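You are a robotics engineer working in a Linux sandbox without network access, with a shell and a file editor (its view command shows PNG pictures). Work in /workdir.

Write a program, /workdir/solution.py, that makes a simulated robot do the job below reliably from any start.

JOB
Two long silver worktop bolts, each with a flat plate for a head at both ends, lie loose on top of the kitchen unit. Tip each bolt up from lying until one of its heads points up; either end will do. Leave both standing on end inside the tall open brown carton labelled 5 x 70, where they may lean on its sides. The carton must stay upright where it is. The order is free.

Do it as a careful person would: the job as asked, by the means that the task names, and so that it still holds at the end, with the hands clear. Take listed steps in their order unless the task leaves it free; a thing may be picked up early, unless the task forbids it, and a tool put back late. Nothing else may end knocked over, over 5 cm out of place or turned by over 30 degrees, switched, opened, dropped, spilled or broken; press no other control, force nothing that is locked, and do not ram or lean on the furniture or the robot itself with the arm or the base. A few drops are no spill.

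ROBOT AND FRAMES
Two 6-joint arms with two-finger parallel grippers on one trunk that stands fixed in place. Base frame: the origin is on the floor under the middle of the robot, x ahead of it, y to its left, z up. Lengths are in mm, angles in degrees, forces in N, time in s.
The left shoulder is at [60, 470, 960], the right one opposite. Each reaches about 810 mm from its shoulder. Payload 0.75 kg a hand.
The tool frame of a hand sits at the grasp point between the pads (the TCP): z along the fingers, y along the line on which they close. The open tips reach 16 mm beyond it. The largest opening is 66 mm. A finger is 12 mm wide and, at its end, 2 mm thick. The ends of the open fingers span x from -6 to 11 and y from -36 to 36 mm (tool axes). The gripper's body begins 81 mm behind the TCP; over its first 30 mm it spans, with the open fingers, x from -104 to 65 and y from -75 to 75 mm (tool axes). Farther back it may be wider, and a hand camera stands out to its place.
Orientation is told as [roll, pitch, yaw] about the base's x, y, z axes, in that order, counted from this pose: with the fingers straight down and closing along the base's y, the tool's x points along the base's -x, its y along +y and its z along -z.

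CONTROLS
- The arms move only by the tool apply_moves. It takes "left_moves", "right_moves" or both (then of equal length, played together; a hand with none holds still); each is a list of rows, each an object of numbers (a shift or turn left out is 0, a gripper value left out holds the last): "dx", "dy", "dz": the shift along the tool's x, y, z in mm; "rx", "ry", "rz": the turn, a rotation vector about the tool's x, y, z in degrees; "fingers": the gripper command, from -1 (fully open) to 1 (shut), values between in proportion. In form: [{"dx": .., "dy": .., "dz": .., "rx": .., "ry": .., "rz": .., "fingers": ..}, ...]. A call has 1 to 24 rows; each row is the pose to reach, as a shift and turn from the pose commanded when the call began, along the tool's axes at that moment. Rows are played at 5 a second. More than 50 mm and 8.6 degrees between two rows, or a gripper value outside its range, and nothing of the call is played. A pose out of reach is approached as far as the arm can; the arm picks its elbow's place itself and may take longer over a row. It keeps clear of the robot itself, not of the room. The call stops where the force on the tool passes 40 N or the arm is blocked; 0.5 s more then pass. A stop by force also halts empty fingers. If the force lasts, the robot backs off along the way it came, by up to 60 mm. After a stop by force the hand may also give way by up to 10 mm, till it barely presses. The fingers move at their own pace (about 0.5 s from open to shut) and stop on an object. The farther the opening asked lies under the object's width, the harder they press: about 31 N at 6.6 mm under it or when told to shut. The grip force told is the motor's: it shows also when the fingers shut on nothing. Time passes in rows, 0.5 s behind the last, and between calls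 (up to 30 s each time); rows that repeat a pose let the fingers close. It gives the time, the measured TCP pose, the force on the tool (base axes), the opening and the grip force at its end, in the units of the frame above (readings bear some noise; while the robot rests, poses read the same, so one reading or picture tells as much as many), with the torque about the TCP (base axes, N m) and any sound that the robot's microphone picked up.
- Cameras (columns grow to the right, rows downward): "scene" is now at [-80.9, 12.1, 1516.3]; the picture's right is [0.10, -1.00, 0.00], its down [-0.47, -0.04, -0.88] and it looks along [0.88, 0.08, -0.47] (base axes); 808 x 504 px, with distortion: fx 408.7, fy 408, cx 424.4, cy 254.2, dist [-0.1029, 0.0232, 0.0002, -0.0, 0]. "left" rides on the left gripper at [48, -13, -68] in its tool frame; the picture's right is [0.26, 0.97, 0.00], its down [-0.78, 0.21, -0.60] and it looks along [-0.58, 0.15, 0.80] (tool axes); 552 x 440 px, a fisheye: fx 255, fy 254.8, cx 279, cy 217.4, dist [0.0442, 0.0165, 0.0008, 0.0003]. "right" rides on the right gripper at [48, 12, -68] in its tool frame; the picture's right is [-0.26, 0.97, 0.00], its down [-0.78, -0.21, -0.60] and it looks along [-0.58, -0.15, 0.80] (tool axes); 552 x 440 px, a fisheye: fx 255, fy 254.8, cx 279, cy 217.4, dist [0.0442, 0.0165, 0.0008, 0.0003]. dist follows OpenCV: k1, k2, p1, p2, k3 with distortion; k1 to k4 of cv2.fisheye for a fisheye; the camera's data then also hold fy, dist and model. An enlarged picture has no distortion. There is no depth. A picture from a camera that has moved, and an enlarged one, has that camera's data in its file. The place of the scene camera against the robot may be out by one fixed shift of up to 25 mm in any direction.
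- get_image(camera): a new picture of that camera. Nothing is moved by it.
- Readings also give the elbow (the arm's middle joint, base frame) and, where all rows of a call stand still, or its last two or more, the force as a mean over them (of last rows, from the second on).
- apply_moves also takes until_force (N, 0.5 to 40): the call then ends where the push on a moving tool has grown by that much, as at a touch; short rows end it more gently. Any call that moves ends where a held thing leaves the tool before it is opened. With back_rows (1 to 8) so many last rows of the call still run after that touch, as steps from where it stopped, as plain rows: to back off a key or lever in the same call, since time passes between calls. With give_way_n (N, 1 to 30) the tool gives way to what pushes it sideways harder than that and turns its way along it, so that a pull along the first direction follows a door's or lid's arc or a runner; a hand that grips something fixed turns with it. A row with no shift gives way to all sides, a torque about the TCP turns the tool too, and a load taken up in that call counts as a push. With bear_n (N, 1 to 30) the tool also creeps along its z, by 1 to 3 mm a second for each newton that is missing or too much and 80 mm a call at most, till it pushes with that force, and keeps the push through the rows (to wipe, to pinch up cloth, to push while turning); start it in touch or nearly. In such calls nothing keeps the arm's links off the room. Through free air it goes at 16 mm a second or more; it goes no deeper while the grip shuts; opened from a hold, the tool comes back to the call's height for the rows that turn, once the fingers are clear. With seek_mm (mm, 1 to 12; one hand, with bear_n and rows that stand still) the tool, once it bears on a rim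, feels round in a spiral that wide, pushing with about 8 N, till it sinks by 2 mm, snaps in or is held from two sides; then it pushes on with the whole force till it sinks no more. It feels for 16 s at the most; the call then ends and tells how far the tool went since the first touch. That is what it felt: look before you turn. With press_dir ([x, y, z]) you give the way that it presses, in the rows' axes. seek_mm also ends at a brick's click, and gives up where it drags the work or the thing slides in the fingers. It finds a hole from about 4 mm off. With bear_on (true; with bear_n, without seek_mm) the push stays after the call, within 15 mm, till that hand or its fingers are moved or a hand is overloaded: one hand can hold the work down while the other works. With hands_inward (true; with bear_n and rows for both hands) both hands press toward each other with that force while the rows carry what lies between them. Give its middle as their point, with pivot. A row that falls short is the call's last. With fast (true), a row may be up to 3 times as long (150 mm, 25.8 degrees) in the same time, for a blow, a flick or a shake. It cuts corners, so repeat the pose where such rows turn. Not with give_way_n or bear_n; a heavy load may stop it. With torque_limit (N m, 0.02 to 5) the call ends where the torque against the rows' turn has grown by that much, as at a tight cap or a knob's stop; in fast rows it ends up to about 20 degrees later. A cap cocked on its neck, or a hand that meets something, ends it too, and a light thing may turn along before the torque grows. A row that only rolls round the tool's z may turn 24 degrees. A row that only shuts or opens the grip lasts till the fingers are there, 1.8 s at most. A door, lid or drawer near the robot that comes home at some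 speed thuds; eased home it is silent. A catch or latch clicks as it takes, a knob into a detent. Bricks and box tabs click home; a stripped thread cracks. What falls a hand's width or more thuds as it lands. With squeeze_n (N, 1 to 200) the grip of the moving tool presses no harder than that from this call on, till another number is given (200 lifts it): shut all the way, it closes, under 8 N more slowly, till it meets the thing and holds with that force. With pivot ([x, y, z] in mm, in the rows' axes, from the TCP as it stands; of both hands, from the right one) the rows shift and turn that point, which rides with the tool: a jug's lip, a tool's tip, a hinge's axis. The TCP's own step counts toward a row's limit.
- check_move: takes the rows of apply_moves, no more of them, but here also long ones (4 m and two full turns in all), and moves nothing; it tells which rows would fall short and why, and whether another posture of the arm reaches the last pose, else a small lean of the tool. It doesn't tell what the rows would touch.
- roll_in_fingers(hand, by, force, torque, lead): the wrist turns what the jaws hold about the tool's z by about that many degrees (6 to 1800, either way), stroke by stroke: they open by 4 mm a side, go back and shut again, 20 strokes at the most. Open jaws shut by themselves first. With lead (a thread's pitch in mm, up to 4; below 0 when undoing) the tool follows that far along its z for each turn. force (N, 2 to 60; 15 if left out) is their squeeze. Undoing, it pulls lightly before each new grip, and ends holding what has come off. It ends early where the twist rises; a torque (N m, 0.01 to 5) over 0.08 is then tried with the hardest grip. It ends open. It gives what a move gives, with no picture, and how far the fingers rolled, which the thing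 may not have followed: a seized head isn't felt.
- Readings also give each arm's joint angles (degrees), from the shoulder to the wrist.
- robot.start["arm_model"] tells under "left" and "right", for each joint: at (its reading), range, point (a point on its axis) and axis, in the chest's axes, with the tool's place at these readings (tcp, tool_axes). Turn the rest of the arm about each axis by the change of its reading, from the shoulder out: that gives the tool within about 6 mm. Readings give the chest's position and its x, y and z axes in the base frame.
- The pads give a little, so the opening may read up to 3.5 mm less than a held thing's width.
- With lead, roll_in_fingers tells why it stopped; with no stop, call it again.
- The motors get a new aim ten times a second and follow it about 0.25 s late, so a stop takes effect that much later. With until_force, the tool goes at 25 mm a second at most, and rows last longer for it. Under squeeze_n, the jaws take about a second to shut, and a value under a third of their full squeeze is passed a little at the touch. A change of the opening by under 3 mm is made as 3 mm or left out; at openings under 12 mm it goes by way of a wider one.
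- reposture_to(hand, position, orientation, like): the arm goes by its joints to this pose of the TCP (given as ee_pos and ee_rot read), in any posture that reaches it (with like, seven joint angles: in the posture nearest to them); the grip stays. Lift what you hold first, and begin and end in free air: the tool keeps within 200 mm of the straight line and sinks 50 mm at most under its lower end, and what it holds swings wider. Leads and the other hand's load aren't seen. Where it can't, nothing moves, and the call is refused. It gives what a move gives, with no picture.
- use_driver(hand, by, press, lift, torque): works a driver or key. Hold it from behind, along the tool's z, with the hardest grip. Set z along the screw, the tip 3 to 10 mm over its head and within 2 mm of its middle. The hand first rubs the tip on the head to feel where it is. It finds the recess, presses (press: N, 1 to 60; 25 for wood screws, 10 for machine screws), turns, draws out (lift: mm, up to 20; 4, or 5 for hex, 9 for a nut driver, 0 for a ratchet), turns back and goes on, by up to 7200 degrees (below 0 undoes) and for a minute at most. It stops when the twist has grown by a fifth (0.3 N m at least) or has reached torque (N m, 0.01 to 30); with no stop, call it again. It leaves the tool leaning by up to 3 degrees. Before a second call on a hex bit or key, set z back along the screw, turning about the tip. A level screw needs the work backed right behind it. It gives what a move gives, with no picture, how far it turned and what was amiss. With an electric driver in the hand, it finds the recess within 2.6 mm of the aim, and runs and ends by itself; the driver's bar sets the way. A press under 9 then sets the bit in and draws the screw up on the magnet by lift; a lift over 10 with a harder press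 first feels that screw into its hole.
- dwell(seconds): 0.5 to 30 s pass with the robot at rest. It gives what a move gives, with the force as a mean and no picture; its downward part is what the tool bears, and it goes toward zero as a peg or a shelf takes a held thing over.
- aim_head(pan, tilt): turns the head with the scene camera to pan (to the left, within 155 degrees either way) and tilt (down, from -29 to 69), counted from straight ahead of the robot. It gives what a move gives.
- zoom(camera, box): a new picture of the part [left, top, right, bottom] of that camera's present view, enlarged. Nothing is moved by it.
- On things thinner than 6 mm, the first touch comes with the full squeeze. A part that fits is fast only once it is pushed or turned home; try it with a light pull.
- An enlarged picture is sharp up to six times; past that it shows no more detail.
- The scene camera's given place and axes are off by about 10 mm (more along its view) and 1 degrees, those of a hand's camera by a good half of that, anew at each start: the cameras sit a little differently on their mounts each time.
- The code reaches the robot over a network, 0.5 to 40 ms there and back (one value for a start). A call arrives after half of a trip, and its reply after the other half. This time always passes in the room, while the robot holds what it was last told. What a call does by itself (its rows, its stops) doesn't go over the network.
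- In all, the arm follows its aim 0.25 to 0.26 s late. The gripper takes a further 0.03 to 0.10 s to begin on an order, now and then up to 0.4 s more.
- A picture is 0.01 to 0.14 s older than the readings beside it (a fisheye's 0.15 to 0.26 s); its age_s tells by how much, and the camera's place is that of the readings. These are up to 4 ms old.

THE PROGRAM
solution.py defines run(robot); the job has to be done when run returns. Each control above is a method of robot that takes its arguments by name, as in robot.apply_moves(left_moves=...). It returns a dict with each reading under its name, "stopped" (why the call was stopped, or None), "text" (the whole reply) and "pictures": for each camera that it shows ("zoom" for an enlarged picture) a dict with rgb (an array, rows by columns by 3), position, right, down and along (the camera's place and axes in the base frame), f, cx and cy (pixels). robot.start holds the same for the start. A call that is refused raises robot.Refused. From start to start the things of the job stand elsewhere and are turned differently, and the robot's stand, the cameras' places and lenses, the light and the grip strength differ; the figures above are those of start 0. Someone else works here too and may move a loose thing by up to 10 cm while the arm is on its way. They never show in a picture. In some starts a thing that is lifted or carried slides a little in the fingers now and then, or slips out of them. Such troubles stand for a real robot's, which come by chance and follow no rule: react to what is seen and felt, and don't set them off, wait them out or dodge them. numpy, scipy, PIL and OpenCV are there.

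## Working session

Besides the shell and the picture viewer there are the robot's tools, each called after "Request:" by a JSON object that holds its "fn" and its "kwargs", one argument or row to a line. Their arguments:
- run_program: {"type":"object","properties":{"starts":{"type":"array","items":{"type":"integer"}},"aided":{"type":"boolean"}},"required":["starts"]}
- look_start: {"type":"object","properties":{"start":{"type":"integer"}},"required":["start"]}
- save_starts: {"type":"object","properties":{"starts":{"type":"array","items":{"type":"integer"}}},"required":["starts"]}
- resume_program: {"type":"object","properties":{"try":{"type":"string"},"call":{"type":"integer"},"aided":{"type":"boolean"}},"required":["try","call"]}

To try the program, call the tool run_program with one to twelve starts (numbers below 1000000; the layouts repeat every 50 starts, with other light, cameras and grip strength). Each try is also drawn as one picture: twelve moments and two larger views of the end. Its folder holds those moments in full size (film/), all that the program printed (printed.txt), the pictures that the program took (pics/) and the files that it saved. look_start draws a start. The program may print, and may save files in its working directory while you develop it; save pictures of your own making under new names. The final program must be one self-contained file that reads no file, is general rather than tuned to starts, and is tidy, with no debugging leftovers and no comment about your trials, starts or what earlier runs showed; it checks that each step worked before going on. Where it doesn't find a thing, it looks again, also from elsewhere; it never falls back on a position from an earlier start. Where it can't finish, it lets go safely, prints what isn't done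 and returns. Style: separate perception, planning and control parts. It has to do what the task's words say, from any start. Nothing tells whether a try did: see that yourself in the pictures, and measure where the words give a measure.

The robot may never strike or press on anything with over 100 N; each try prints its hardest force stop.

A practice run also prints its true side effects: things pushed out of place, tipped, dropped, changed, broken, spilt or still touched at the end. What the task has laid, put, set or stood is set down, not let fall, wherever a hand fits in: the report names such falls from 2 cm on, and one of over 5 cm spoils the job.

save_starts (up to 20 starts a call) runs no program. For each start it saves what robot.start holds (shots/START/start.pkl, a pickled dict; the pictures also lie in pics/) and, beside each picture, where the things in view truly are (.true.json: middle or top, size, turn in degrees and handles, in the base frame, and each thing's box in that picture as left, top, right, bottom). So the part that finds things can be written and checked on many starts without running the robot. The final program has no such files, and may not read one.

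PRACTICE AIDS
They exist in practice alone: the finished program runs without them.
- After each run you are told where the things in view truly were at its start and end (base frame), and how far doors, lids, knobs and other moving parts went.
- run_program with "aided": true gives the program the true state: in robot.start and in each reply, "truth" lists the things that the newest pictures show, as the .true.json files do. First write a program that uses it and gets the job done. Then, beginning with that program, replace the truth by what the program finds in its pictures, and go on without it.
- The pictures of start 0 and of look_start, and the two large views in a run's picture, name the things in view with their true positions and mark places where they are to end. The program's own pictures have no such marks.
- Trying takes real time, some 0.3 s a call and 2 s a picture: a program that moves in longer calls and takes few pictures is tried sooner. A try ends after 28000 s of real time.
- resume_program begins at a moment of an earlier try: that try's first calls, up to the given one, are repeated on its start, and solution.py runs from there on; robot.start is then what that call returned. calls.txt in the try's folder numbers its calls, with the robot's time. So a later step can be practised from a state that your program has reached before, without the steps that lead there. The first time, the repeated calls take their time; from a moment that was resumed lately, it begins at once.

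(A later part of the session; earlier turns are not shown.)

Request:
{"fn": "run_program", "kwargs": {
  "starts": [2,5,9,10,11,12,13,56],
  "aided": true
}}

```text
start 2: the program ran to its end; ended at 34 s after 41 calls; force stops 0; side effects: none; picture: runs/008_start2/film.png
truly, at the start (base frame, mm): worktop bolt middle [390.0, -356.0, 953.0], turned 86.0 degrees; open box of five by seventy screws middle [375.0, -191.0, 1048.0], turned -65.0 degrees; worktop bolt middle [358.0, 7.0, 953.0], turned 83.0 degrees; brass screw middle [370.0, -521.0, 949.0], turned -90.0 degrees; hob unit top drawer middle [467.0, 642.0, 817.0], slid to 0.0 (shut 0.0, open 400.0)
truly, at the end (base frame, mm): worktop bolt middle [390.0, -356.0, 953.0], turned 86.0 degrees; open box of five by seventy screws middle [375.0, -191.0, 1048.0], turned -65.0 degrees; worktop bolt middle [358.0, 7.0, 953.0], turned 83.0 degrees; brass screw middle [370.0, -521.0, 949.0], turned -90.0 degrees; hob unit top drawer middle [467.0, 642.0, 817.0], slid to 0.0 (shut 0.0, open 400.0)
truly, parts that move: hob unit top drawer slides from 0 (shut) to 400 (open) mm: 0 at the start, 0 to 0 on the way, 0 at the end; east base cupboard left door turns from 0 (shut) to 100 (open) degrees: 0 at the start, 0 to 0 on the way, 0 at the end; east base cupboard right door turns from 0 (shut) to 100 (open) degrees: 0 at the start, 0 to 0 on the way, 0 at the end

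start 5: the program ran to its end; ended at 37 s after 41 calls; force stops 0; side effects: none; picture: runs/008_start5/film.png
truly, at the start (base frame, mm): worktop bolt middle [450.0, -324.0, 953.0], turned 74.0 degrees; open box of five by seventy screws middle [438.0, -136.0, 1047.0], turned -127.0 degrees; worktop bolt middle [429.0, 82.0, 953.0], turned -82.0 degrees; brass screw middle [420.0, -457.0, 949.0], turned -90.0 degrees; hob unit top drawer middle [517.0, 592.0, 817.0], slid to 0.0 (shut 0.0, open 400.0)
truly, at the end (base frame, mm): worktop bolt middle [450.0, -324.0, 953.0], turned 74.0 degrees; open box of five by seventy screws middle [438.0, -136.0, 1047.0], turned -127.0 degrees; worktop bolt middle [415.0, -1.0, 953.0], turned -82.0 degrees; brass screw middle [420.0, -457.0, 949.0], turned -90.0 degrees; hob unit top drawer middle [517.0, 592.0, 817.0], slid to 0.0 (shut 0.0, open 400.0)
truly, parts that move: hob unit top drawer slides from 0 (shut) to 400 (open) mm: 0 at the start, 0 to 0 on the way, 0 at the end; east base cupboard right door turns from 0 (shut) to 100 (open) degrees: 0 at the start, 0 to 0 on the way, 0 at the end

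start 9: the program ran to its end; ended at 36 s after 41 calls; force stops 0; side effects: none; picture: runs/008_start9/film.png
truly, at the start (base frame, mm): worktop bolt middle [425.0, -268.0, 953.0], turned -55.0 degrees; open box of five by seventy screws middle [444.0, -105.0, 1047.0], turned -111.0 degrees; worktop bolt middle [436.0, 107.0, 953.0], turned 129.0 degrees; brass screw middle [420.0, -371.0, 949.0], turned -90.0 degrees; hob unit top drawer middle [517.0, 592.0, 817.0], slid to 0.0 (shut 0.0, open 400.0)
truly, at the end (base frame, mm): worktop bolt middle [425.0, -268.0, 953.0], turned -55.0 degrees; open box of five by seventy screws middle [444.0, -105.0, 1047.0], turned -111.0 degrees; worktop bolt middle [436.0, 107.0, 953.0], turned 129.0 degrees; brass screw middle [420.0, -371.0, 949.0], turned -90.0 degrees; hob unit top drawer middle [517.0, 592.0, 817.0], slid to 0.0 (shut 0.0, open 400.0)
truly, parts that move: hob unit top drawer slides from 0 (shut) to 400 (open) mm: 0 at the start, 0 to 0 on the way, 0 at the end

start 10: the program ran to its end; ended at 32 s after 41 calls; force stops 0; side effects: none; picture: runs/008_start10/film.png
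truly, at the start (base frame, mm): worktop bolt middle [367.0, -161.0, 953.0], turned -55.0 degrees; open box of five by seventy screws middle [382.0, 11.0, 1047.0], turned 44.0 degrees; worktop bolt middle [385.0, 169.0, 953.0], turned -121.0 degrees; brass screw middle [370.0, -317.0, 949.0], turned -90.0 degrees
truly, at the end (base frame, mm): worktop bolt middle [367.0, -161.0, 953.0], turned -55.0 degrees; open box of five by seventy screws middle [382.0, 11.0, 1047.0], turned 44.0 degrees; worktop bolt middle [370.0, 265.0, 953.0], turned -120.0 degrees; brass screw middle [370.0, -317.0, 949.0], turned -90.0 degrees
truly, parts that move: east base cupboard left door turns from 0 (shut) to 100 (open) degrees: 0 at the start, 0 to 0 on the way, 0 at the end; east base cupboard right door turns from 0 (shut) to 100 (open) degrees: 0 at the start, 0 to 0 on the way, 0 at the end

start 11: the program ran to its end; ended at 35 s after 41 calls; force stops 0; side effects: none; picture: runs/008_start11/film.png
truly, at the start (base frame, mm): worktop bolt middle [380.0, -382.0, 953.0], turned -86.0 degrees; open box of five by seventy screws middle [391.0, -232.0, 1047.0], turned 143.0 degrees; worktop bolt middle [401.0, -24.0, 953.0], turned 74.0 degrees; brass screw middle [370.0, -515.0, 949.0], turned -90.0 degrees; hob unit top drawer middle [467.0, 642.0, 817.0], slid to 0.0 (shut 0.0, open 400.0)
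truly, at the end (base frame, mm): worktop bolt middle [380.0, -382.0, 953.0], turned -86.0 degrees; open box of five by seventy screws middle [391.0, -232.0, 1047.0], turned 143.0 degrees; worktop bolt middle [401.0, -24.0, 953.0], turned 74.0 degrees; brass screw middle [370.0, -515.0, 949.0], turned -90.0 degrees; hob unit top drawer middle [467.0, 642.0, 817.0], slid to 0.0 (shut 0.0, open 400.0)
truly, parts that move: hob unit top drawer slides from 0 (shut) to 400 (open) mm: 0 at the start, 0 to 0 on the way, 0 at the end; east base cupboard left door turns from 0 (shut) to 100 (open) degrees: 0 at the start, 0 to 0 on the way, 0 at the end; east base cupboard right door turns from 0 (shut) to 100 (open) degrees: 0 at the start, 0 to 0 on the way, 0 at the end

start 12: the program ran to its end; ended at 37 s after 41 calls; force stops 0; side effects: none; picture: runs/008_start12/film.png
truly, at the start (base frame, mm): worktop bolt middle [440.0, -186.0, 953.0], turned -109.0 degrees; open box of five by seventy screws middle [432.0, 42.0, 1047.0], turned 34.0 degrees; worktop bolt middle [421.0, 207.0, 953.0], turned 115.0 degrees; brass screw middle [420.0, -386.0, 949.0], turned -90.0 degrees
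truly, at the end (base frame, mm): worktop bolt middle [440.0, -186.0, 953.0], turned -109.0 degrees; open box of five by seventy screws middle [432.0, 42.0, 1047.0], turned 34.0 degrees; worktop bolt middle [397.0, 177.0, 953.0], turned 96.0 degrees; brass screw middle [420.0, -386.0, 949.0], turned -90.0 degrees
truly, parts that move: east base cupboard right door turns from 0 (shut) to 100 (open) degrees: 0 at the start, 0 to 0 on the way, 0 at the end

start 13: the program ran to its end; ended at 34 s after 41 calls; force stops 0; side effects: none; picture: runs/008_start13/film.png
truly, at the start (base frame, mm): worktop bolt middle [428.0, -118.0, 953.0], turned 98.0 degrees; open box of five by seventy screws middle [413.0, 33.0, 1048.0], turned -63.0 degrees; worktop bolt middle [419.0, 225.0, 953.0], turned 76.0 degrees
truly, at the end (base frame, mm): worktop bolt middle [428.0, -118.0, 953.0], turned 98.0 degrees; open box of five by seventy screws middle [413.0, 33.0, 1048.0], turned -63.0 degrees; worktop bolt middle [419.0, 225.0, 953.0], turned 76.0 degrees; brass screw middle [420.0, -289.0, 949.0], turned -90.0 degrees
truly, parts that move: east base cupboard left door turns from 0 (shut) to 100 (open) degrees: 0 at the start, 0 to 0 on the way, 0 at the end; east base cupboard right door turns from 0 (shut) to 100 (open) degrees: 0 at the start, 0 to 0 on the way, 0 at the end

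start 56: the program ran to its end; ended at 34 s after 41 calls; force stops 0; side effects: none; picture: runs/008_start56/film.png
truly, at the start (base frame, mm): worktop bolt middle [357.0, -222.0, 953.0], turned 103.0 degrees; open box of five by seventy screws middle [396.0, -72.0, 1047.0], turned 115.0 degrees; worktop bolt middle [338.0, 70.0, 954.0], turned -89.0 degrees; brass screw middle [370.0, -447.0, 949.0], turned -90.0 degrees; hob unit top drawer middle [467.0, 642.0, 817.0], slid to 0.0 (shut 0.0, open 400.0)
truly, at the end (base frame, mm): worktop bolt middle [357.0, -222.0, 953.0], turned 103.0 degrees; open box of five by seventy screws middle [396.0, -72.0, 1047.0], turned 115.0 degrees; worktop bolt middle [338.0, 70.0, 954.0], turned -89.0 degrees; brass screw middle [370.0, -447.0, 949.0], turned -90.0 degrees; hob unit top drawer middle [467.0, 642.0, 817.0], slid to 0.0 (shut 0.0, open 400.0)
truly, parts that move: hob unit top drawer slides from 0 (shut) to 400 (open) mm: 0 at the start, 0 to 0 on the way, 0 at the end; east base cupboard left door turns from 0 (shut) to 100 (open) degrees: 0 at the start, 0 to 0 on the way, 0 at the end; east base cupboard right door turns from 0 (shut) to 100 (open) degrees: 0 at the start, 0 to 0 on the way, 0 at the end
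```

```bash
cd /workdir; ls; ls dev src runs | head -100; wc -l src/*.py dev/*.py
```

```text
dbg
dev
pics
runs
shots
solution.py
src
start0
dev:
base0.py
cf.pkl
exp1.py
exp2.py
exp3.py
exp4.py
exp4run.py
exp5run.py
kin0.py
lib0.py
mont.py
t1.py
t2.py
t3.py
t4.py
t5.py
t6.py
t6b.py
tools.py

runs:
002_start1
004_start4
005_start4
006_start4
007_start0
007_start1
007_start3
007_start6
007_start7
007_start8
008_start10
008_start11
008_start12
008_start13
008_start2
008_start5
008_start56
008_start9

src:
a_geometry.py
b_shapes.py
c_vision.py
  141 src/a_geometry.py
  136 src/b_shapes.py
  191 src/c_vision.py
   44 dev/base0.py
   20 dev/exp1.py
   12 dev/exp2.py
   39 dev/exp3.py
   47 dev/exp4.py
   25 dev/exp4run.py
   18 dev/exp5run.py
   19 dev/kin0.py
   63 dev/lib0.py
    9 dev/mont.py
   12 dev/t1.py
   31 dev/t2.py
   34 dev/t3.py
   22 dev/t4.py
   33 dev/t5.py
   23 dev/t6.py
   26 dev/t6b.py
   35 dev/tools.py
  980 total
```

```bash
cd /workdir; cat src/a_geometry.py src/b_shapes.py
```

```text
"""Stand two worktop bolts on end in an open carton.

Parts: geometry, perception (edge models fitted to pictures), planning (grips, reach and
clearance), control (the soft arms) and the job itself. Lengths are in mm, angles in degrees,
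and a pose is a 4 x 4 matrix.
"""
import itertools

import cv2
import numpy as np
from numpy.lib.stride_tricks import sliding_window_view
from scipy.ndimage import gaussian_filter1d
from scipy.spatial import ConvexHull
from scipy.spatial.transform import Rotation

# ======================================================================================
# Geometry
# ======================================================================================

X, Y, Z = np.eye(3)


def unit(v):
    v = np.asarray(v, float)
    return v / np.maximum(np.linalg.norm(v, axis=-1, keepdims=True), 1e-9)


def rot(vector):
    """The rotation matrix (or matrices) of a rotation vector in degrees."""
    return Rotation.from_rotvec(vector, degrees=True).as_matrix()


def rotvec(matrix):
    return Rotation.from_matrix(matrix).as_rotvec(degrees=True)


def make_pose(position=(0, 0, 0), axes=np.eye(3)):
    position, axes = np.asarray(position, float), np.asarray(axes, float)
    pose = np.zeros(np.broadcast_shapes(position.shape[:-1], axes.shape[:-2]) + (4, 4))
    pose[..., :3, :3], pose[..., :3, 3], pose[..., 3, 3] = axes, position, 1
    return pose


def inv(pose):
    back = np.swapaxes(pose[..., :3, :3], -1, -2)
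    return make_pose(-(back @ pose[..., :3, 3:])[..., 0], back)


def carry(pose, points):
    """Points of a pose's own frame, in the frame that the pose is given in."""
    return points @ np.swapaxes(pose[..., :3, :3], -1, -2) + pose[..., None, :3, 3]


def moved(pose, shift=(0, 0, 0), turn=(0, 0, 0)):
    """A pose shifted, and turned about its own origin, along the outer axes."""
    return make_pose(pose[..., :3, 3] + shift, rot(turn) @ pose[..., :3, :3])


def offset(pose, start):
    """The shift and turn (six numbers) that take start to pose."""
    return np.r_[pose[:3, 3] - start[:3, 3], rotvec(pose[:3, :3] @ start[:3, :3].T)]


def gap(pose, start):
    """The distance and the angle between two poses."""
    step = offset(pose, start)
    return np.linalg.norm(step[:3]), np.linalg.norm(step[3:])


def blend(start, end, share):
    step = share * offset(end, start)
    return moved(start, step[:3], step[3:])


def heading(vector):
    return np.degrees(np.arctan2(vector[1], vector[0]))


def level(angle):
    """The level unit vector (or vectors) with this heading."""
    angle = np.radians(angle)
    return np.stack([np.cos(angle), np.sin(angle), 0 * angle], -1)


def angle_between(a, b):
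    return np.degrees(np.arccos(np.clip(unit(a) @ unit(b), -1, 1)))


class Kinematics:
    """Closed-form model of one arm, measured from the robot's own description of it.

    Joints: waist, shoulder, elbow, forearm roll, wrist pitch, wrist roll. The elbow is up and
    the wrist pitch is positive, which is the posture that the arm starts in.
    """

    def __init__(self, start, side):
        model = start["arm_model"][side]
        points = np.array(model["point"])
        upper = points[3] - points[1]
        self.shoulder = points[1] + start["chest position"]
        self.upper = np.linalg.norm(upper)
        self.fore = np.linalg.norm(points[5] - points[3])
        self.hand = np.linalg.norm(model["tcp"] - points[5])
        self.bend = np.degrees(np.arctan2(upper[0], upper[2])) - model["at"][1]
        self.low, self.high = np.delete(np.array(model["range"], float), 2, 0).T

    def joints(self, poses):
        axes = poses[..., :3, :3]
        wrist = poses[..., :3, 3] - self.hand * axes[..., 2] - self.shoulder
        far = np.linalg.norm(wrist, axis=-1)
        a, b = self.upper, self.fore
        waist = np.arctan2(wrist[..., 1], wrist[..., 0])
        slope = np.arctan2(np.hypot(wrist[..., 0], wrist[..., 1]), wrist[..., 2])
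        upper = slope - np.arccos(np.clip((a * a + far * far - b * b) / (2 * a * far), -1, 1))
        fore = slope + np.arccos(np.clip((b * b + far * far - a * a) / (2 * b * far), -1, 1))
        forearm = Rotation.from_euler("ZY", np.stack([waist, fore], -1).reshape(-1, 2))
        m = np.swapaxes(forearm.as_matrix().reshape(axes.shape), -1, -2) @ axes
        q = np.degrees(np.stack([waist, upper, fore - upper,
                                 np.arctan2(m[..., 1, 2], m[..., 0, 2]),
                                 np.arccos(np.clip(m[..., 2, 2], -1, 1)),
                                 np.arctan2(m[..., 2, 1], -m[..., 2, 0])], -1))
        return q + self.bend * np.array([0, -1, 1, 0, 0, 0])

    def links(self, q):
        """The elbow, the wrist and the tool's pose at these joint angles."""
        q = np.asarray(q, float)
        waist = rot(q[..., 0:1] * Z)
        forearm = waist @ rot((q[..., 1:2] + q[..., 2:3]) * Y)
        axes = forearm @ rot(q[..., 3:4] * Z) @ rot(q[..., 4:5] * Y) @ rot(q[..., 5:6] * Z)
        elbow = self.shoulder + self.upper * (waist @ rot((q[..., 1:2] + self.bend) * Y))[..., 2]
        wrist = elbow + self.fore * forearm[..., 2]
        return elbow, wrist, make_pose(wrist + self.hand * axes[..., 2], axes)

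    def pose(self, q):
        return self.links(q)[2]

    def margin(self, poses):
        """Degrees left to a joint's end, to a stretched elbow or to a straight wrist."""
        q = self.joints(poses)
        low = np.maximum(self.low, [-180, -180, self.bend + 10, -180, 10, -180])
        return np.minimum(q - low, self.high - q).min(-1)


def box_corners(low, high):
    return np.array(list(itertools.product(*zip(low, high))), float)


def box_edges(corners):
    return [(corners[i], corners[i | bit]) for bit in (1, 2, 4) for i in range(8) if not i & bit]


def ring(x, radius, sides):
    """The corners of a regular polygon round the x axis."""
    angle = np.arange(sides) * 2 * np.pi / sides
    return np.c_[np.full(sides, x), radius * np.cos(angle), radius * np.sin(angle)]


def loop(corners):
    return list(zip(corners, np.roll(corners, -1, 0)))


def along_edges(edges, spacing):
    """Evenly spread points on straight edges, and the edges' directions there."""
    points, tangents = [np.zeros((0, 3))], [np.zeros((0, 3))]
    for a, b in edges:
        count = max(1, round(np.linalg.norm(b - a) / spacing))
        points.append(a + np.outer((np.arange(count) + 0.5) / count, b - a))
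        tangents.append(np.tile(unit(b - a), (count, 1)))
    return np.vstack(points), np.vstack(tangents)


class Shape:
    """A thing made of convex solids, with the edges that it shows in a picture.

    Rods are round parts on the x axis, (from, to, radius); their outline depends on the eye.
    """

    def __init__(self, solids, edges=(), rods=(), spacing=4.0):
        self.solids, self.rods, self.spacing = solids, rods, spacing
        self.corners = np.vstack(solids)
        self.planes = [np.unique(ConvexHull(s).equations.round(6), axis=0) for s in solids]
        self.points, self.tangents = along_edges(edges, spacing)

    def hides(self, points, eye, grow=-0.15):
        """Which points (own frame) the solids, grown by so much, hide from the eye."""
        hidden = np.zeros(len(points), bool)
        for planes in self.planes:
            outside = points @ planes[:, :3].T + planes[:, 3] - grow
            rate = (eye - points) @ planes[:, :3].T
            share = -outside / np.where(np.abs(rate) < 1e-9, 1e-9, rate)
            enter = np.where(rate <= -1e-9, share, 0).max(1)
            leave = np.where(rate > -1e-9, share, 1).min(1)
            hidden |= np.maximum(enter, 0) < leave
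        return hidden

    def outline(self, eye):
        """The edge points that the eye (own frame) sees, and the edges' directions."""
        aside = unit(np.cross(X, eye))
        sides = [(a * X + s * r * aside, b * X + s * r * aside)
                 for a, b, r in self.rods for s in (-1, 1)]
        points, tangents = along_edges(sides, 2 * self.spacing)
        points, tangents = np.vstack([self.points, points]), np.vstack([self.tangents, tangents])
        seen = ~self.hides(points, eye)
        return points[seen], tangents[seen]


# The bolt's frame: x along the rod toward the nut, y along the plates' long sides.
BOLT_HALF = 75.0
ROD_RADIUS = 3.0
PLATE_X = {1: 55.0, -1: -62.0}
PLATE_HALF = np.array([1.5, 14.7, 7.6])
NUT_END, NUT_RADIUS = 69.0, 5.77

# The carton's frame: z up from the middle of its foot, the label toward -y, the flap at +y.
CARTON_HALF = np.array([40.0, 30.0])
CARTON_HEIGHT = 140.0
CARD = 1.5
FLAP_TOP = np.array([38.0, 205.0])
LABEL = (-32.0, 32.0, 78.5, 134.2)


def bolt_shape():
    plates = [box_corners(x * X - PLATE_HALF, x * X + PLATE_HALF) for x in PLATE_X.values()]
    nut = [ring(x, NUT_RADIUS, 6) for x in (PLATE_X[1] + PLATE_HALF[0], NUT_END)]
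    ends = [ring(x, ROD_RADIUS, 8) for x in (-BOLT_HALF, BOLT_HALF)]
    rims = box_edges(plates[0]) + box_edges(plates[1])
    short = [(a, b) for a, b in rims if a[0] != b[0]]     # counted thrice: they fix the width
    edges = rims + 2 * short + list(zip(*nut)) + loop(nut[1]) + loop(ends[0]) + loop(ends[1])
    return Shape(plates + [np.vstack(nut), np.vstack(ends)], edges,
                 [(-BOLT_HALF, BOLT_HALF, ROD_RADIUS)], 3.0)


def carton_shape():
    (w, d), h, t = CARTON_HALF, CARTON_HEIGHT, CARD
    flap = np.array([[x, y - back, z] for x in (-w, w) for back in (t, 0)
                     for y, z in ((d + t, h), FLAP_TOP)])
    walls = [box_corners(low, high) for low, high in (
        ([-w, -d, 0], [w, t - d, h]), ([-w, d - t, 0], [w, d, h]), ([-w, -d, 0], [t - w, d, h]),
        ([w - t, -d, 0], [w, d, h]), ([-w, -d, 0], [w, d, t]))]
    left, right, low, high = LABEL
    label = np.array([[left, -d, low], [right, -d, low], [right, -d, high], [left, -d, high]])
    mouth = np.array([[t - w, t - d, h], [w - t, t - d, h], [w - t, d - t, h], [t - w, d - t, h]])
    outside = box_edges(box_corners([-w, -d, 0], [w, d, h]))
    edges = ([(a, b) for a, b in outside if min(a @ (Y + Z), b @ (Y + Z)) < d + h] + loop(mouth)
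             + loop(label) + [(a, b) for a, b in box_edges(flap) if max(a[2], b[2]) > h])
    return Shape(walls + [flap], edges, spacing=7.0)


# Cross sections of a finger in the tool frame: z, then the span in x and outward from the pad.
FINGER = ((16, -2, 8, 0, 1.75), (-20, -14.3, 15, 3.3, 17.8), (-39, -22, 26, 5, 26),
          (-52, -29, 30, 6, 27), (-75, -22, 22, 6, 27))


def finger_corners(opening, sections=FINGER):
    return [np.array([[x, side * (opening / 2 + y), z] for z, x0, x1, y0, y1 in sections
                      for x in (x0, x1) for y in (y0, y1)], float) for side in (-1, 1)]


def fingertips_shape(opening):
    """The straight ends of both fingers, which the hand's own camera sees."""
    tips = finger_corners(opening, FINGER[:2])
    edges = [(a, b) for tip in tips for a, b in box_edges(tip) if max(a[2], b[2]) > 0]
    return Shape(tips, edges, spacing=2.0)


def hand_shape(opening):
    """The gripper in its tool frame: fingers, rail, camera, the mount opposite, and wrist."""
    parts = [box_corners(low, high) for low, high in (
        ([-20, -75, -112], [32, 75, -75]), ([30, -26, -95], [65, 26, -68]),
        ([-104, -25, -145], [-45, 25, -81]), ([-45, -32, -225], [30, 32, -112]))]
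    solids = finger_corners(opening) + parts
    edges = [(s[i], s[j]) for s in solids for face in ConvexHull(s).simplices
             for i, j in itertools.combinations(face, 2)]
    return Shape(solids, edges, spacing=12.0)


BOLT, CARTON = bolt_shape(), carton_shape()
```

```bash
cd /workdir; cat src/c_vision.py; cat dev/tools.py
```

```text
# ======================================================================================
# Perception
# ======================================================================================

EDGE_CONTRAST = 1.0     # the step in Lab units per pixel that counts as half an edge
EDGE_BINS = 12
CHROMA = 2.0
SOFT = 2.5


class View:
    """A picture, its camera, and the things in it that may hide others."""

    def __init__(self, picture):
        axes = np.column_stack([picture[name] for name in ("right", "down", "along")])
        self.pose = make_pose(picture["position"], Rotation.from_matrix(axes).as_matrix())
        self.focal = np.array([picture["f"], picture.get("fy", picture["f"])])
        self.centre = np.array([picture["cx"], picture["cy"]])
        self.lens = np.array(picture.get("dist", np.zeros(5)), float)
        self.fisheye = picture.get("model") == "fisheye"
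        self.rgb = np.asarray(picture["rgb"])
        self.size = np.array(self.rgb.shape[1::-1])
        lab = cv2.cvtColor(self.rgb.astype(np.float32) / 255, cv2.COLOR_RGB2Lab)
        self.lab = cv2.GaussianBlur(lab * np.float32([1, CHROMA, CHROMA]), (0, 0), 0.7)
        self.blockers = []
        self.maps = {}

    @property
    def eye(self):
        return self.pose[:3, 3]

    def project(self, points):
        local = (points - self.eye) @ self.pose[:3, :3]
        k = self.lens
        if self.fisheye:
            aside = np.maximum(np.linalg.norm(local[..., :2], axis=-1, keepdims=True), 1e-9)
            a = np.arctan2(aside, local[..., 2:])
            flat = local[..., :2] / aside * a * np.polyval(np.r_[k[3::-1], 1], a * a)
        else:
            flat = local[..., :2] / np.maximum(local[..., 2:], 1e-3)
            r2 = np.minimum((flat ** 2).sum(-1, keepdims=True), 4.0)
            flat = flat * (1 + r2 * (k[0] + r2 * (k[1] + r2 * k[4])))
        return flat * self.focal + self.centre

    def inside(self, pixels, border=3):
        return ((pixels > border) & (pixels < self.size - 1 - border)).all(-1)

    def scale(self, point):
        """Pixels per millimetre at this point."""
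        return self.focal[0] / np.linalg.norm(point - self.eye)

    def unblocked(self, points):
        free = np.ones(len(points), bool)
        for shape, pose, grow in self.blockers:
            back = inv(pose)
            free &= ~shape.hides(carry(back, points), carry(back, self.eye[None])[0], grow)
        return free

    def outline(self, shape, pose):
        """A thing's edge points (world), their pixels and the edges' normals in the picture."""
        points, tangents = shape.outline(carry(inv(pose), self.eye[None])[0])
        points, tangents = carry(pose, points), tangents @ pose[:3, :3].T
        pixels = self.project(points)
        along = unit(self.project(points + 0.5 * tangents) - pixels)
        return points, pixels, along[:, ::-1] * [-1, 1]

    def colours(self, pixels):
        flat = pixels.reshape(len(pixels), -1, 2).astype(np.float32)
        found = cv2.remap(self.lab, flat, None, cv2.INTER_LINEAR, borderMode=cv2.BORDER_REPLICATE)
        return found.reshape(pixels.shape[:-1] + (3,))

    def nearest_edges(self, pixels, normals, reach):
        """For each point: how far along its normal an edge of the picture lies, and how clear."""
        span = int(np.ceil(2.5 * reach)) + 6
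        steps = np.arange(-span, span + 1.0)
        sideways = np.arange(-4, 5, 2.0)[:, None] * (normals[:, None, ::-1] * [-1, 1])
        spots = (pixels[:, None] + steps[:, None] * normals[:, None])[:, :, None]
        profile = self.colours(spots + sideways[:, None]).mean(2)
        slope = (profile[:, 2:] - profile[:, :-2]) / 2
        sharp = slope - gaussian_filter1d(slope, SOFT, axis=1, mode="nearest")
        slope = np.maximum((sharp * unit(slope)).sum(-1), 0)
        before, peak, after = slope[:, :-2], slope[:, 1:-1], slope[:, 2:]
        place = steps[2:-2] + (after - before) / np.maximum(4 * peak - 2 * (before + after), 1e-6)
        clarity = np.where((peak >= before) & (peak > after),
                           peak ** 2 / (peak ** 2 + EDGE_CONTRAST ** 2), 0)
        merit = clarity * np.exp(-0.5 * (place / reach) ** 2)
        best = np.arange(len(pixels)), merit.argmax(1)
        return np.where(merit[best] > 0, place[best], 0), merit[best]

    def edge_maps(self, shrink):
        """One shrunk map for each direction, high near the edges that run that way."""
        if shrink not in self.maps:
            detail = self.lab - cv2.GaussianBlur(self.lab, (0, 0), SOFT)
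            dx, dy = (cv2.Sobel(detail, -1, *order) / 8 for order in ((1, 0), (0, 1)))
            xx, xy, yy = (cv2.GaussianBlur((a * b).sum(-1), (0, 0), 0.8)
                          for a, b in ((dx, dx), (dx, dy), (dy, dy)))
            usual = np.minimum(cv2.blur(xx + yy, (25, 25)), 30)
            maps = []
            for angle in np.arange(EDGE_BINS) * 2 * np.pi / EDGE_BINS:
                agree = np.maximum((xx - yy) * np.cos(angle) + 2 * xy * np.sin(angle), 0)
                agree *= (agree / (xx + yy + 1e-6)) ** 3
                agree /= xx + yy + EDGE_CONTRAST ** 2 + 0.3 * usual
                agree = cv2.dilate(agree.astype(np.float32), np.ones((shrink | 1,) * 2))
                agree = cv2.GaussianBlur(agree, (0, 0), 0.7 * shrink)[::shrink, ::shrink]
                maps.append(agree - 0.7 * cv2.blur(agree, (15, 15)))
            self.maps[shrink] = np.array(maps)
        return self.maps[shrink]


def sweep(view, shape, poses, reach, grain, plane=None, keep=6):
    """Slide each trial pose's outline over the picture, by up to reach, in steps of grain.

    Returns the best unlike poses, best first. They are shifted across the line of sight, or
    within the plane with the given normal.
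    """
    found = []
    for pose in poses:
        origin = pose[:3, 3]
        points, pixels, normals = view.outline(shape, pose)
        scale = view.scale(origin)
        use = view.inside(pixels, -reach * scale / 2) & view.unblocked(points)
        if use.sum() < 20:
            continue
        shrink = max(1, round(grain * scale))
        span = int(reach * scale / shrink) + 1
        cells = np.round(pixels[use] / shrink).astype(int)
        corner = cells.min(0) - span
        maps = view.edge_maps(shrink)
        top = max(0, -corner.min(), *(cells.max(0) + span + 1 - maps.shape[:0:-1]))
        maps = np.pad(maps, ((0, 0), (top, top), (top, top))) if top else maps
        windows = sliding_window_view(maps, (2 * span + 1,) * 2, (1, 2))
        bins = np.round(np.arctan2(normals[use, 1], normals[use, 0]) * EDGE_BINS / np.pi)
        cells += top - span
        score = windows[bins.astype(int) % EDGE_BINS, cells[:, 1], cells[:, 0]].sum(0)
        score /= use.sum() + 20
        sight = unit(origin - view.eye)
        normal = sight if plane is None else plane
        ways = np.linalg.svd(normal[None])[2][1:]
        to_ways = np.linalg.inv(view.project(origin + ways) - view.project(origin))
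        for _ in range(2):
            row, column = np.unravel_index(score.argmax(), score.shape)
            shift = (np.array([column, row]) - span) * shrink @ to_ways @ ways
            found.append((score[row, column], moved(pose, shift)))
            score[max(0, row - 3):row + 4, max(0, column - 3):column + 4] = -1
    best = []
    for score, pose in sorted(found, key=lambda item: -item[0]):
        if all(np.greater(gap(pose, other), (4 * grain, 8)).any() for other in best):
            best.append(pose)
            if len(best) == keep:
                break
    return best


class Fit:
    """A thing's pose, drawn onto the edges in one or more views, and how well they bear it out.

    The prior is a pose and the spread of the six offsets from it; start is the first guess.
    """

    def __init__(self, shape, views, start, spread, prior=None, reaches=(5, 4, 3, 2, 1.5, 1, 1)):
        prior = start if prior is None else prior
        stiffness = np.diag(1 / np.square(np.asarray(spread, float)))
        self.pose = start
        for reach in reaches:
            slopes, errors, merits = self.match(shape, views, reach)
            weighted = slopes.T * merits / (2 * reach) ** 2
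            self.information = weighted @ slopes + stiffness
            step = np.linalg.solve(self.information,
                                   weighted @ errors + stiffness @ offset(prior, self.pose))
            self.pose = moved(self.pose, step[:3], step[3:])
        merits = self.match(shape, views, 1.0)[2]
        self.count = len(merits)
        self.score = merits.sum() / (self.count + 10)

    def match(self, shape, views, reach):
        slopes, errors, merits = [np.zeros((0, 6))], [[]], [[]]
        for view in views:
            points, pixels, normals = view.outline(shape, self.pose)
            use = view.inside(pixels) & view.unblocked(points)
            if not use.any():
                continue
            points, pixels, normals = points[use], pixels[use], normals[use]
            pull = ((view.project(points + 0.1 * np.eye(3)[:, None]) - pixels) * normals).sum(-1)
            pull = pull.T / 0.1
            slopes.append(np.c_[pull, np.radians(np.cross(points - self.pose[:3, 3], pull))])
            error, merit = view.nearest_edges(pixels, normals, reach)
            errors.append(error)
            merits.append(merit)
        return np.vstack(slopes), np.concatenate(errors), np.concatenate(merits)
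import pickle,glob,time,json,sys
import numpy as np
np.set_printoptions(precision=2,suppress=True,linewidth=170)
for f in sorted(glob.glob('/workdir/src/*.py')): exec(compile(open(f).read(),f,'exec'))
def draw(view,items,up=1):
    im=view.rgb[:,:,::-1].copy()
    if up!=1: im=cv2.resize(im,None,fx=up,fy=up,interpolation=cv2.INTER_CUBIC)
    for shape,pose in items:
        pts,px,n=view.outline(shape,pose); use=view.inside(px)&view.unblocked(pts)
        if not use.any(): continue
        e,m=view.nearest_edges(px[use],n[use],1.0)
        for p,nn,mm in zip((px[use]+.5)*up-.5,n[use],m):
            t=nn[::-1]*[-1,1]*1.5*up
            cv2.line(im,tuple(np.round((p-t)*16).astype(int)),tuple(np.round((p+t)*16).astype(int)),(0,255,0) if mm>0.4 else (0,0,255),1,cv2.LINE_AA,4)
    return im
def crop(view,im,shape,pose,size,pad=12):
    px=view.project(carry(pose,shape.corners)); lo=np.clip(px.min(0)-pad,0,view.size-20).astype(int); hi=np.clip(px.max(0)+pad,lo+20,view.size).astype(int)
    k=im.shape[1]/view.size[0]; c=im[int(lo[1]*k):int(hi[1]*k),int(lo[0]*k):int(hi[0]*k)]
    return fitin(c,size)
def fitin(c,size):
    s=min(size[0]/c.shape[1],size[1]/c.shape[0]); c=cv2.resize(c,(max(1,int(c.shape[1]*s)),max(1,int(c.shape[0]*s))),interpolation=cv2.INTER_AREA if s<1 else cv2.INTER_CUBIC)
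    return np.pad(c,((0,size[1]-c.shape[0]),(0,size[0]-c.shape[1]),(0,0)))
def grid(ims,cols,out='/workdir/dbg/m.png'):
    ims=list(ims)
    while len(ims)%cols: ims.append(np.zeros_like(ims[0]))
    cv2.imwrite(out,np.vstack([np.hstack(ims[k:k+cols]) for k in range(0,len(ims),cols)]))
def label(im,t): cv2.putText(im,t,(3,14),0,0.45,(0,255,255),1,cv2.LINE_AA); return im
def true_carton(t):
    R=rot(t['yaw']*Z); return make_pose(np.array([*t['centre'][:2],945.])-4*R[:,1],R)
def true_bolt(t): return make_pose(t['centre'],rot(t['yaw']*Z))
def load_pic(f):
    d=json.load(open(f[:-3]+'json')); d['rgb']=cv2.imread(f)[:,:,::-1].copy(); return d

R0=np.diag([-1.,1,-1])
def read_pose(r,side): return make_pose(r[side+'_ee_pos'],Rotation.from_euler('xyz',r[side+'_ee_rot'],degrees=True).as_matrix()@R0)
```

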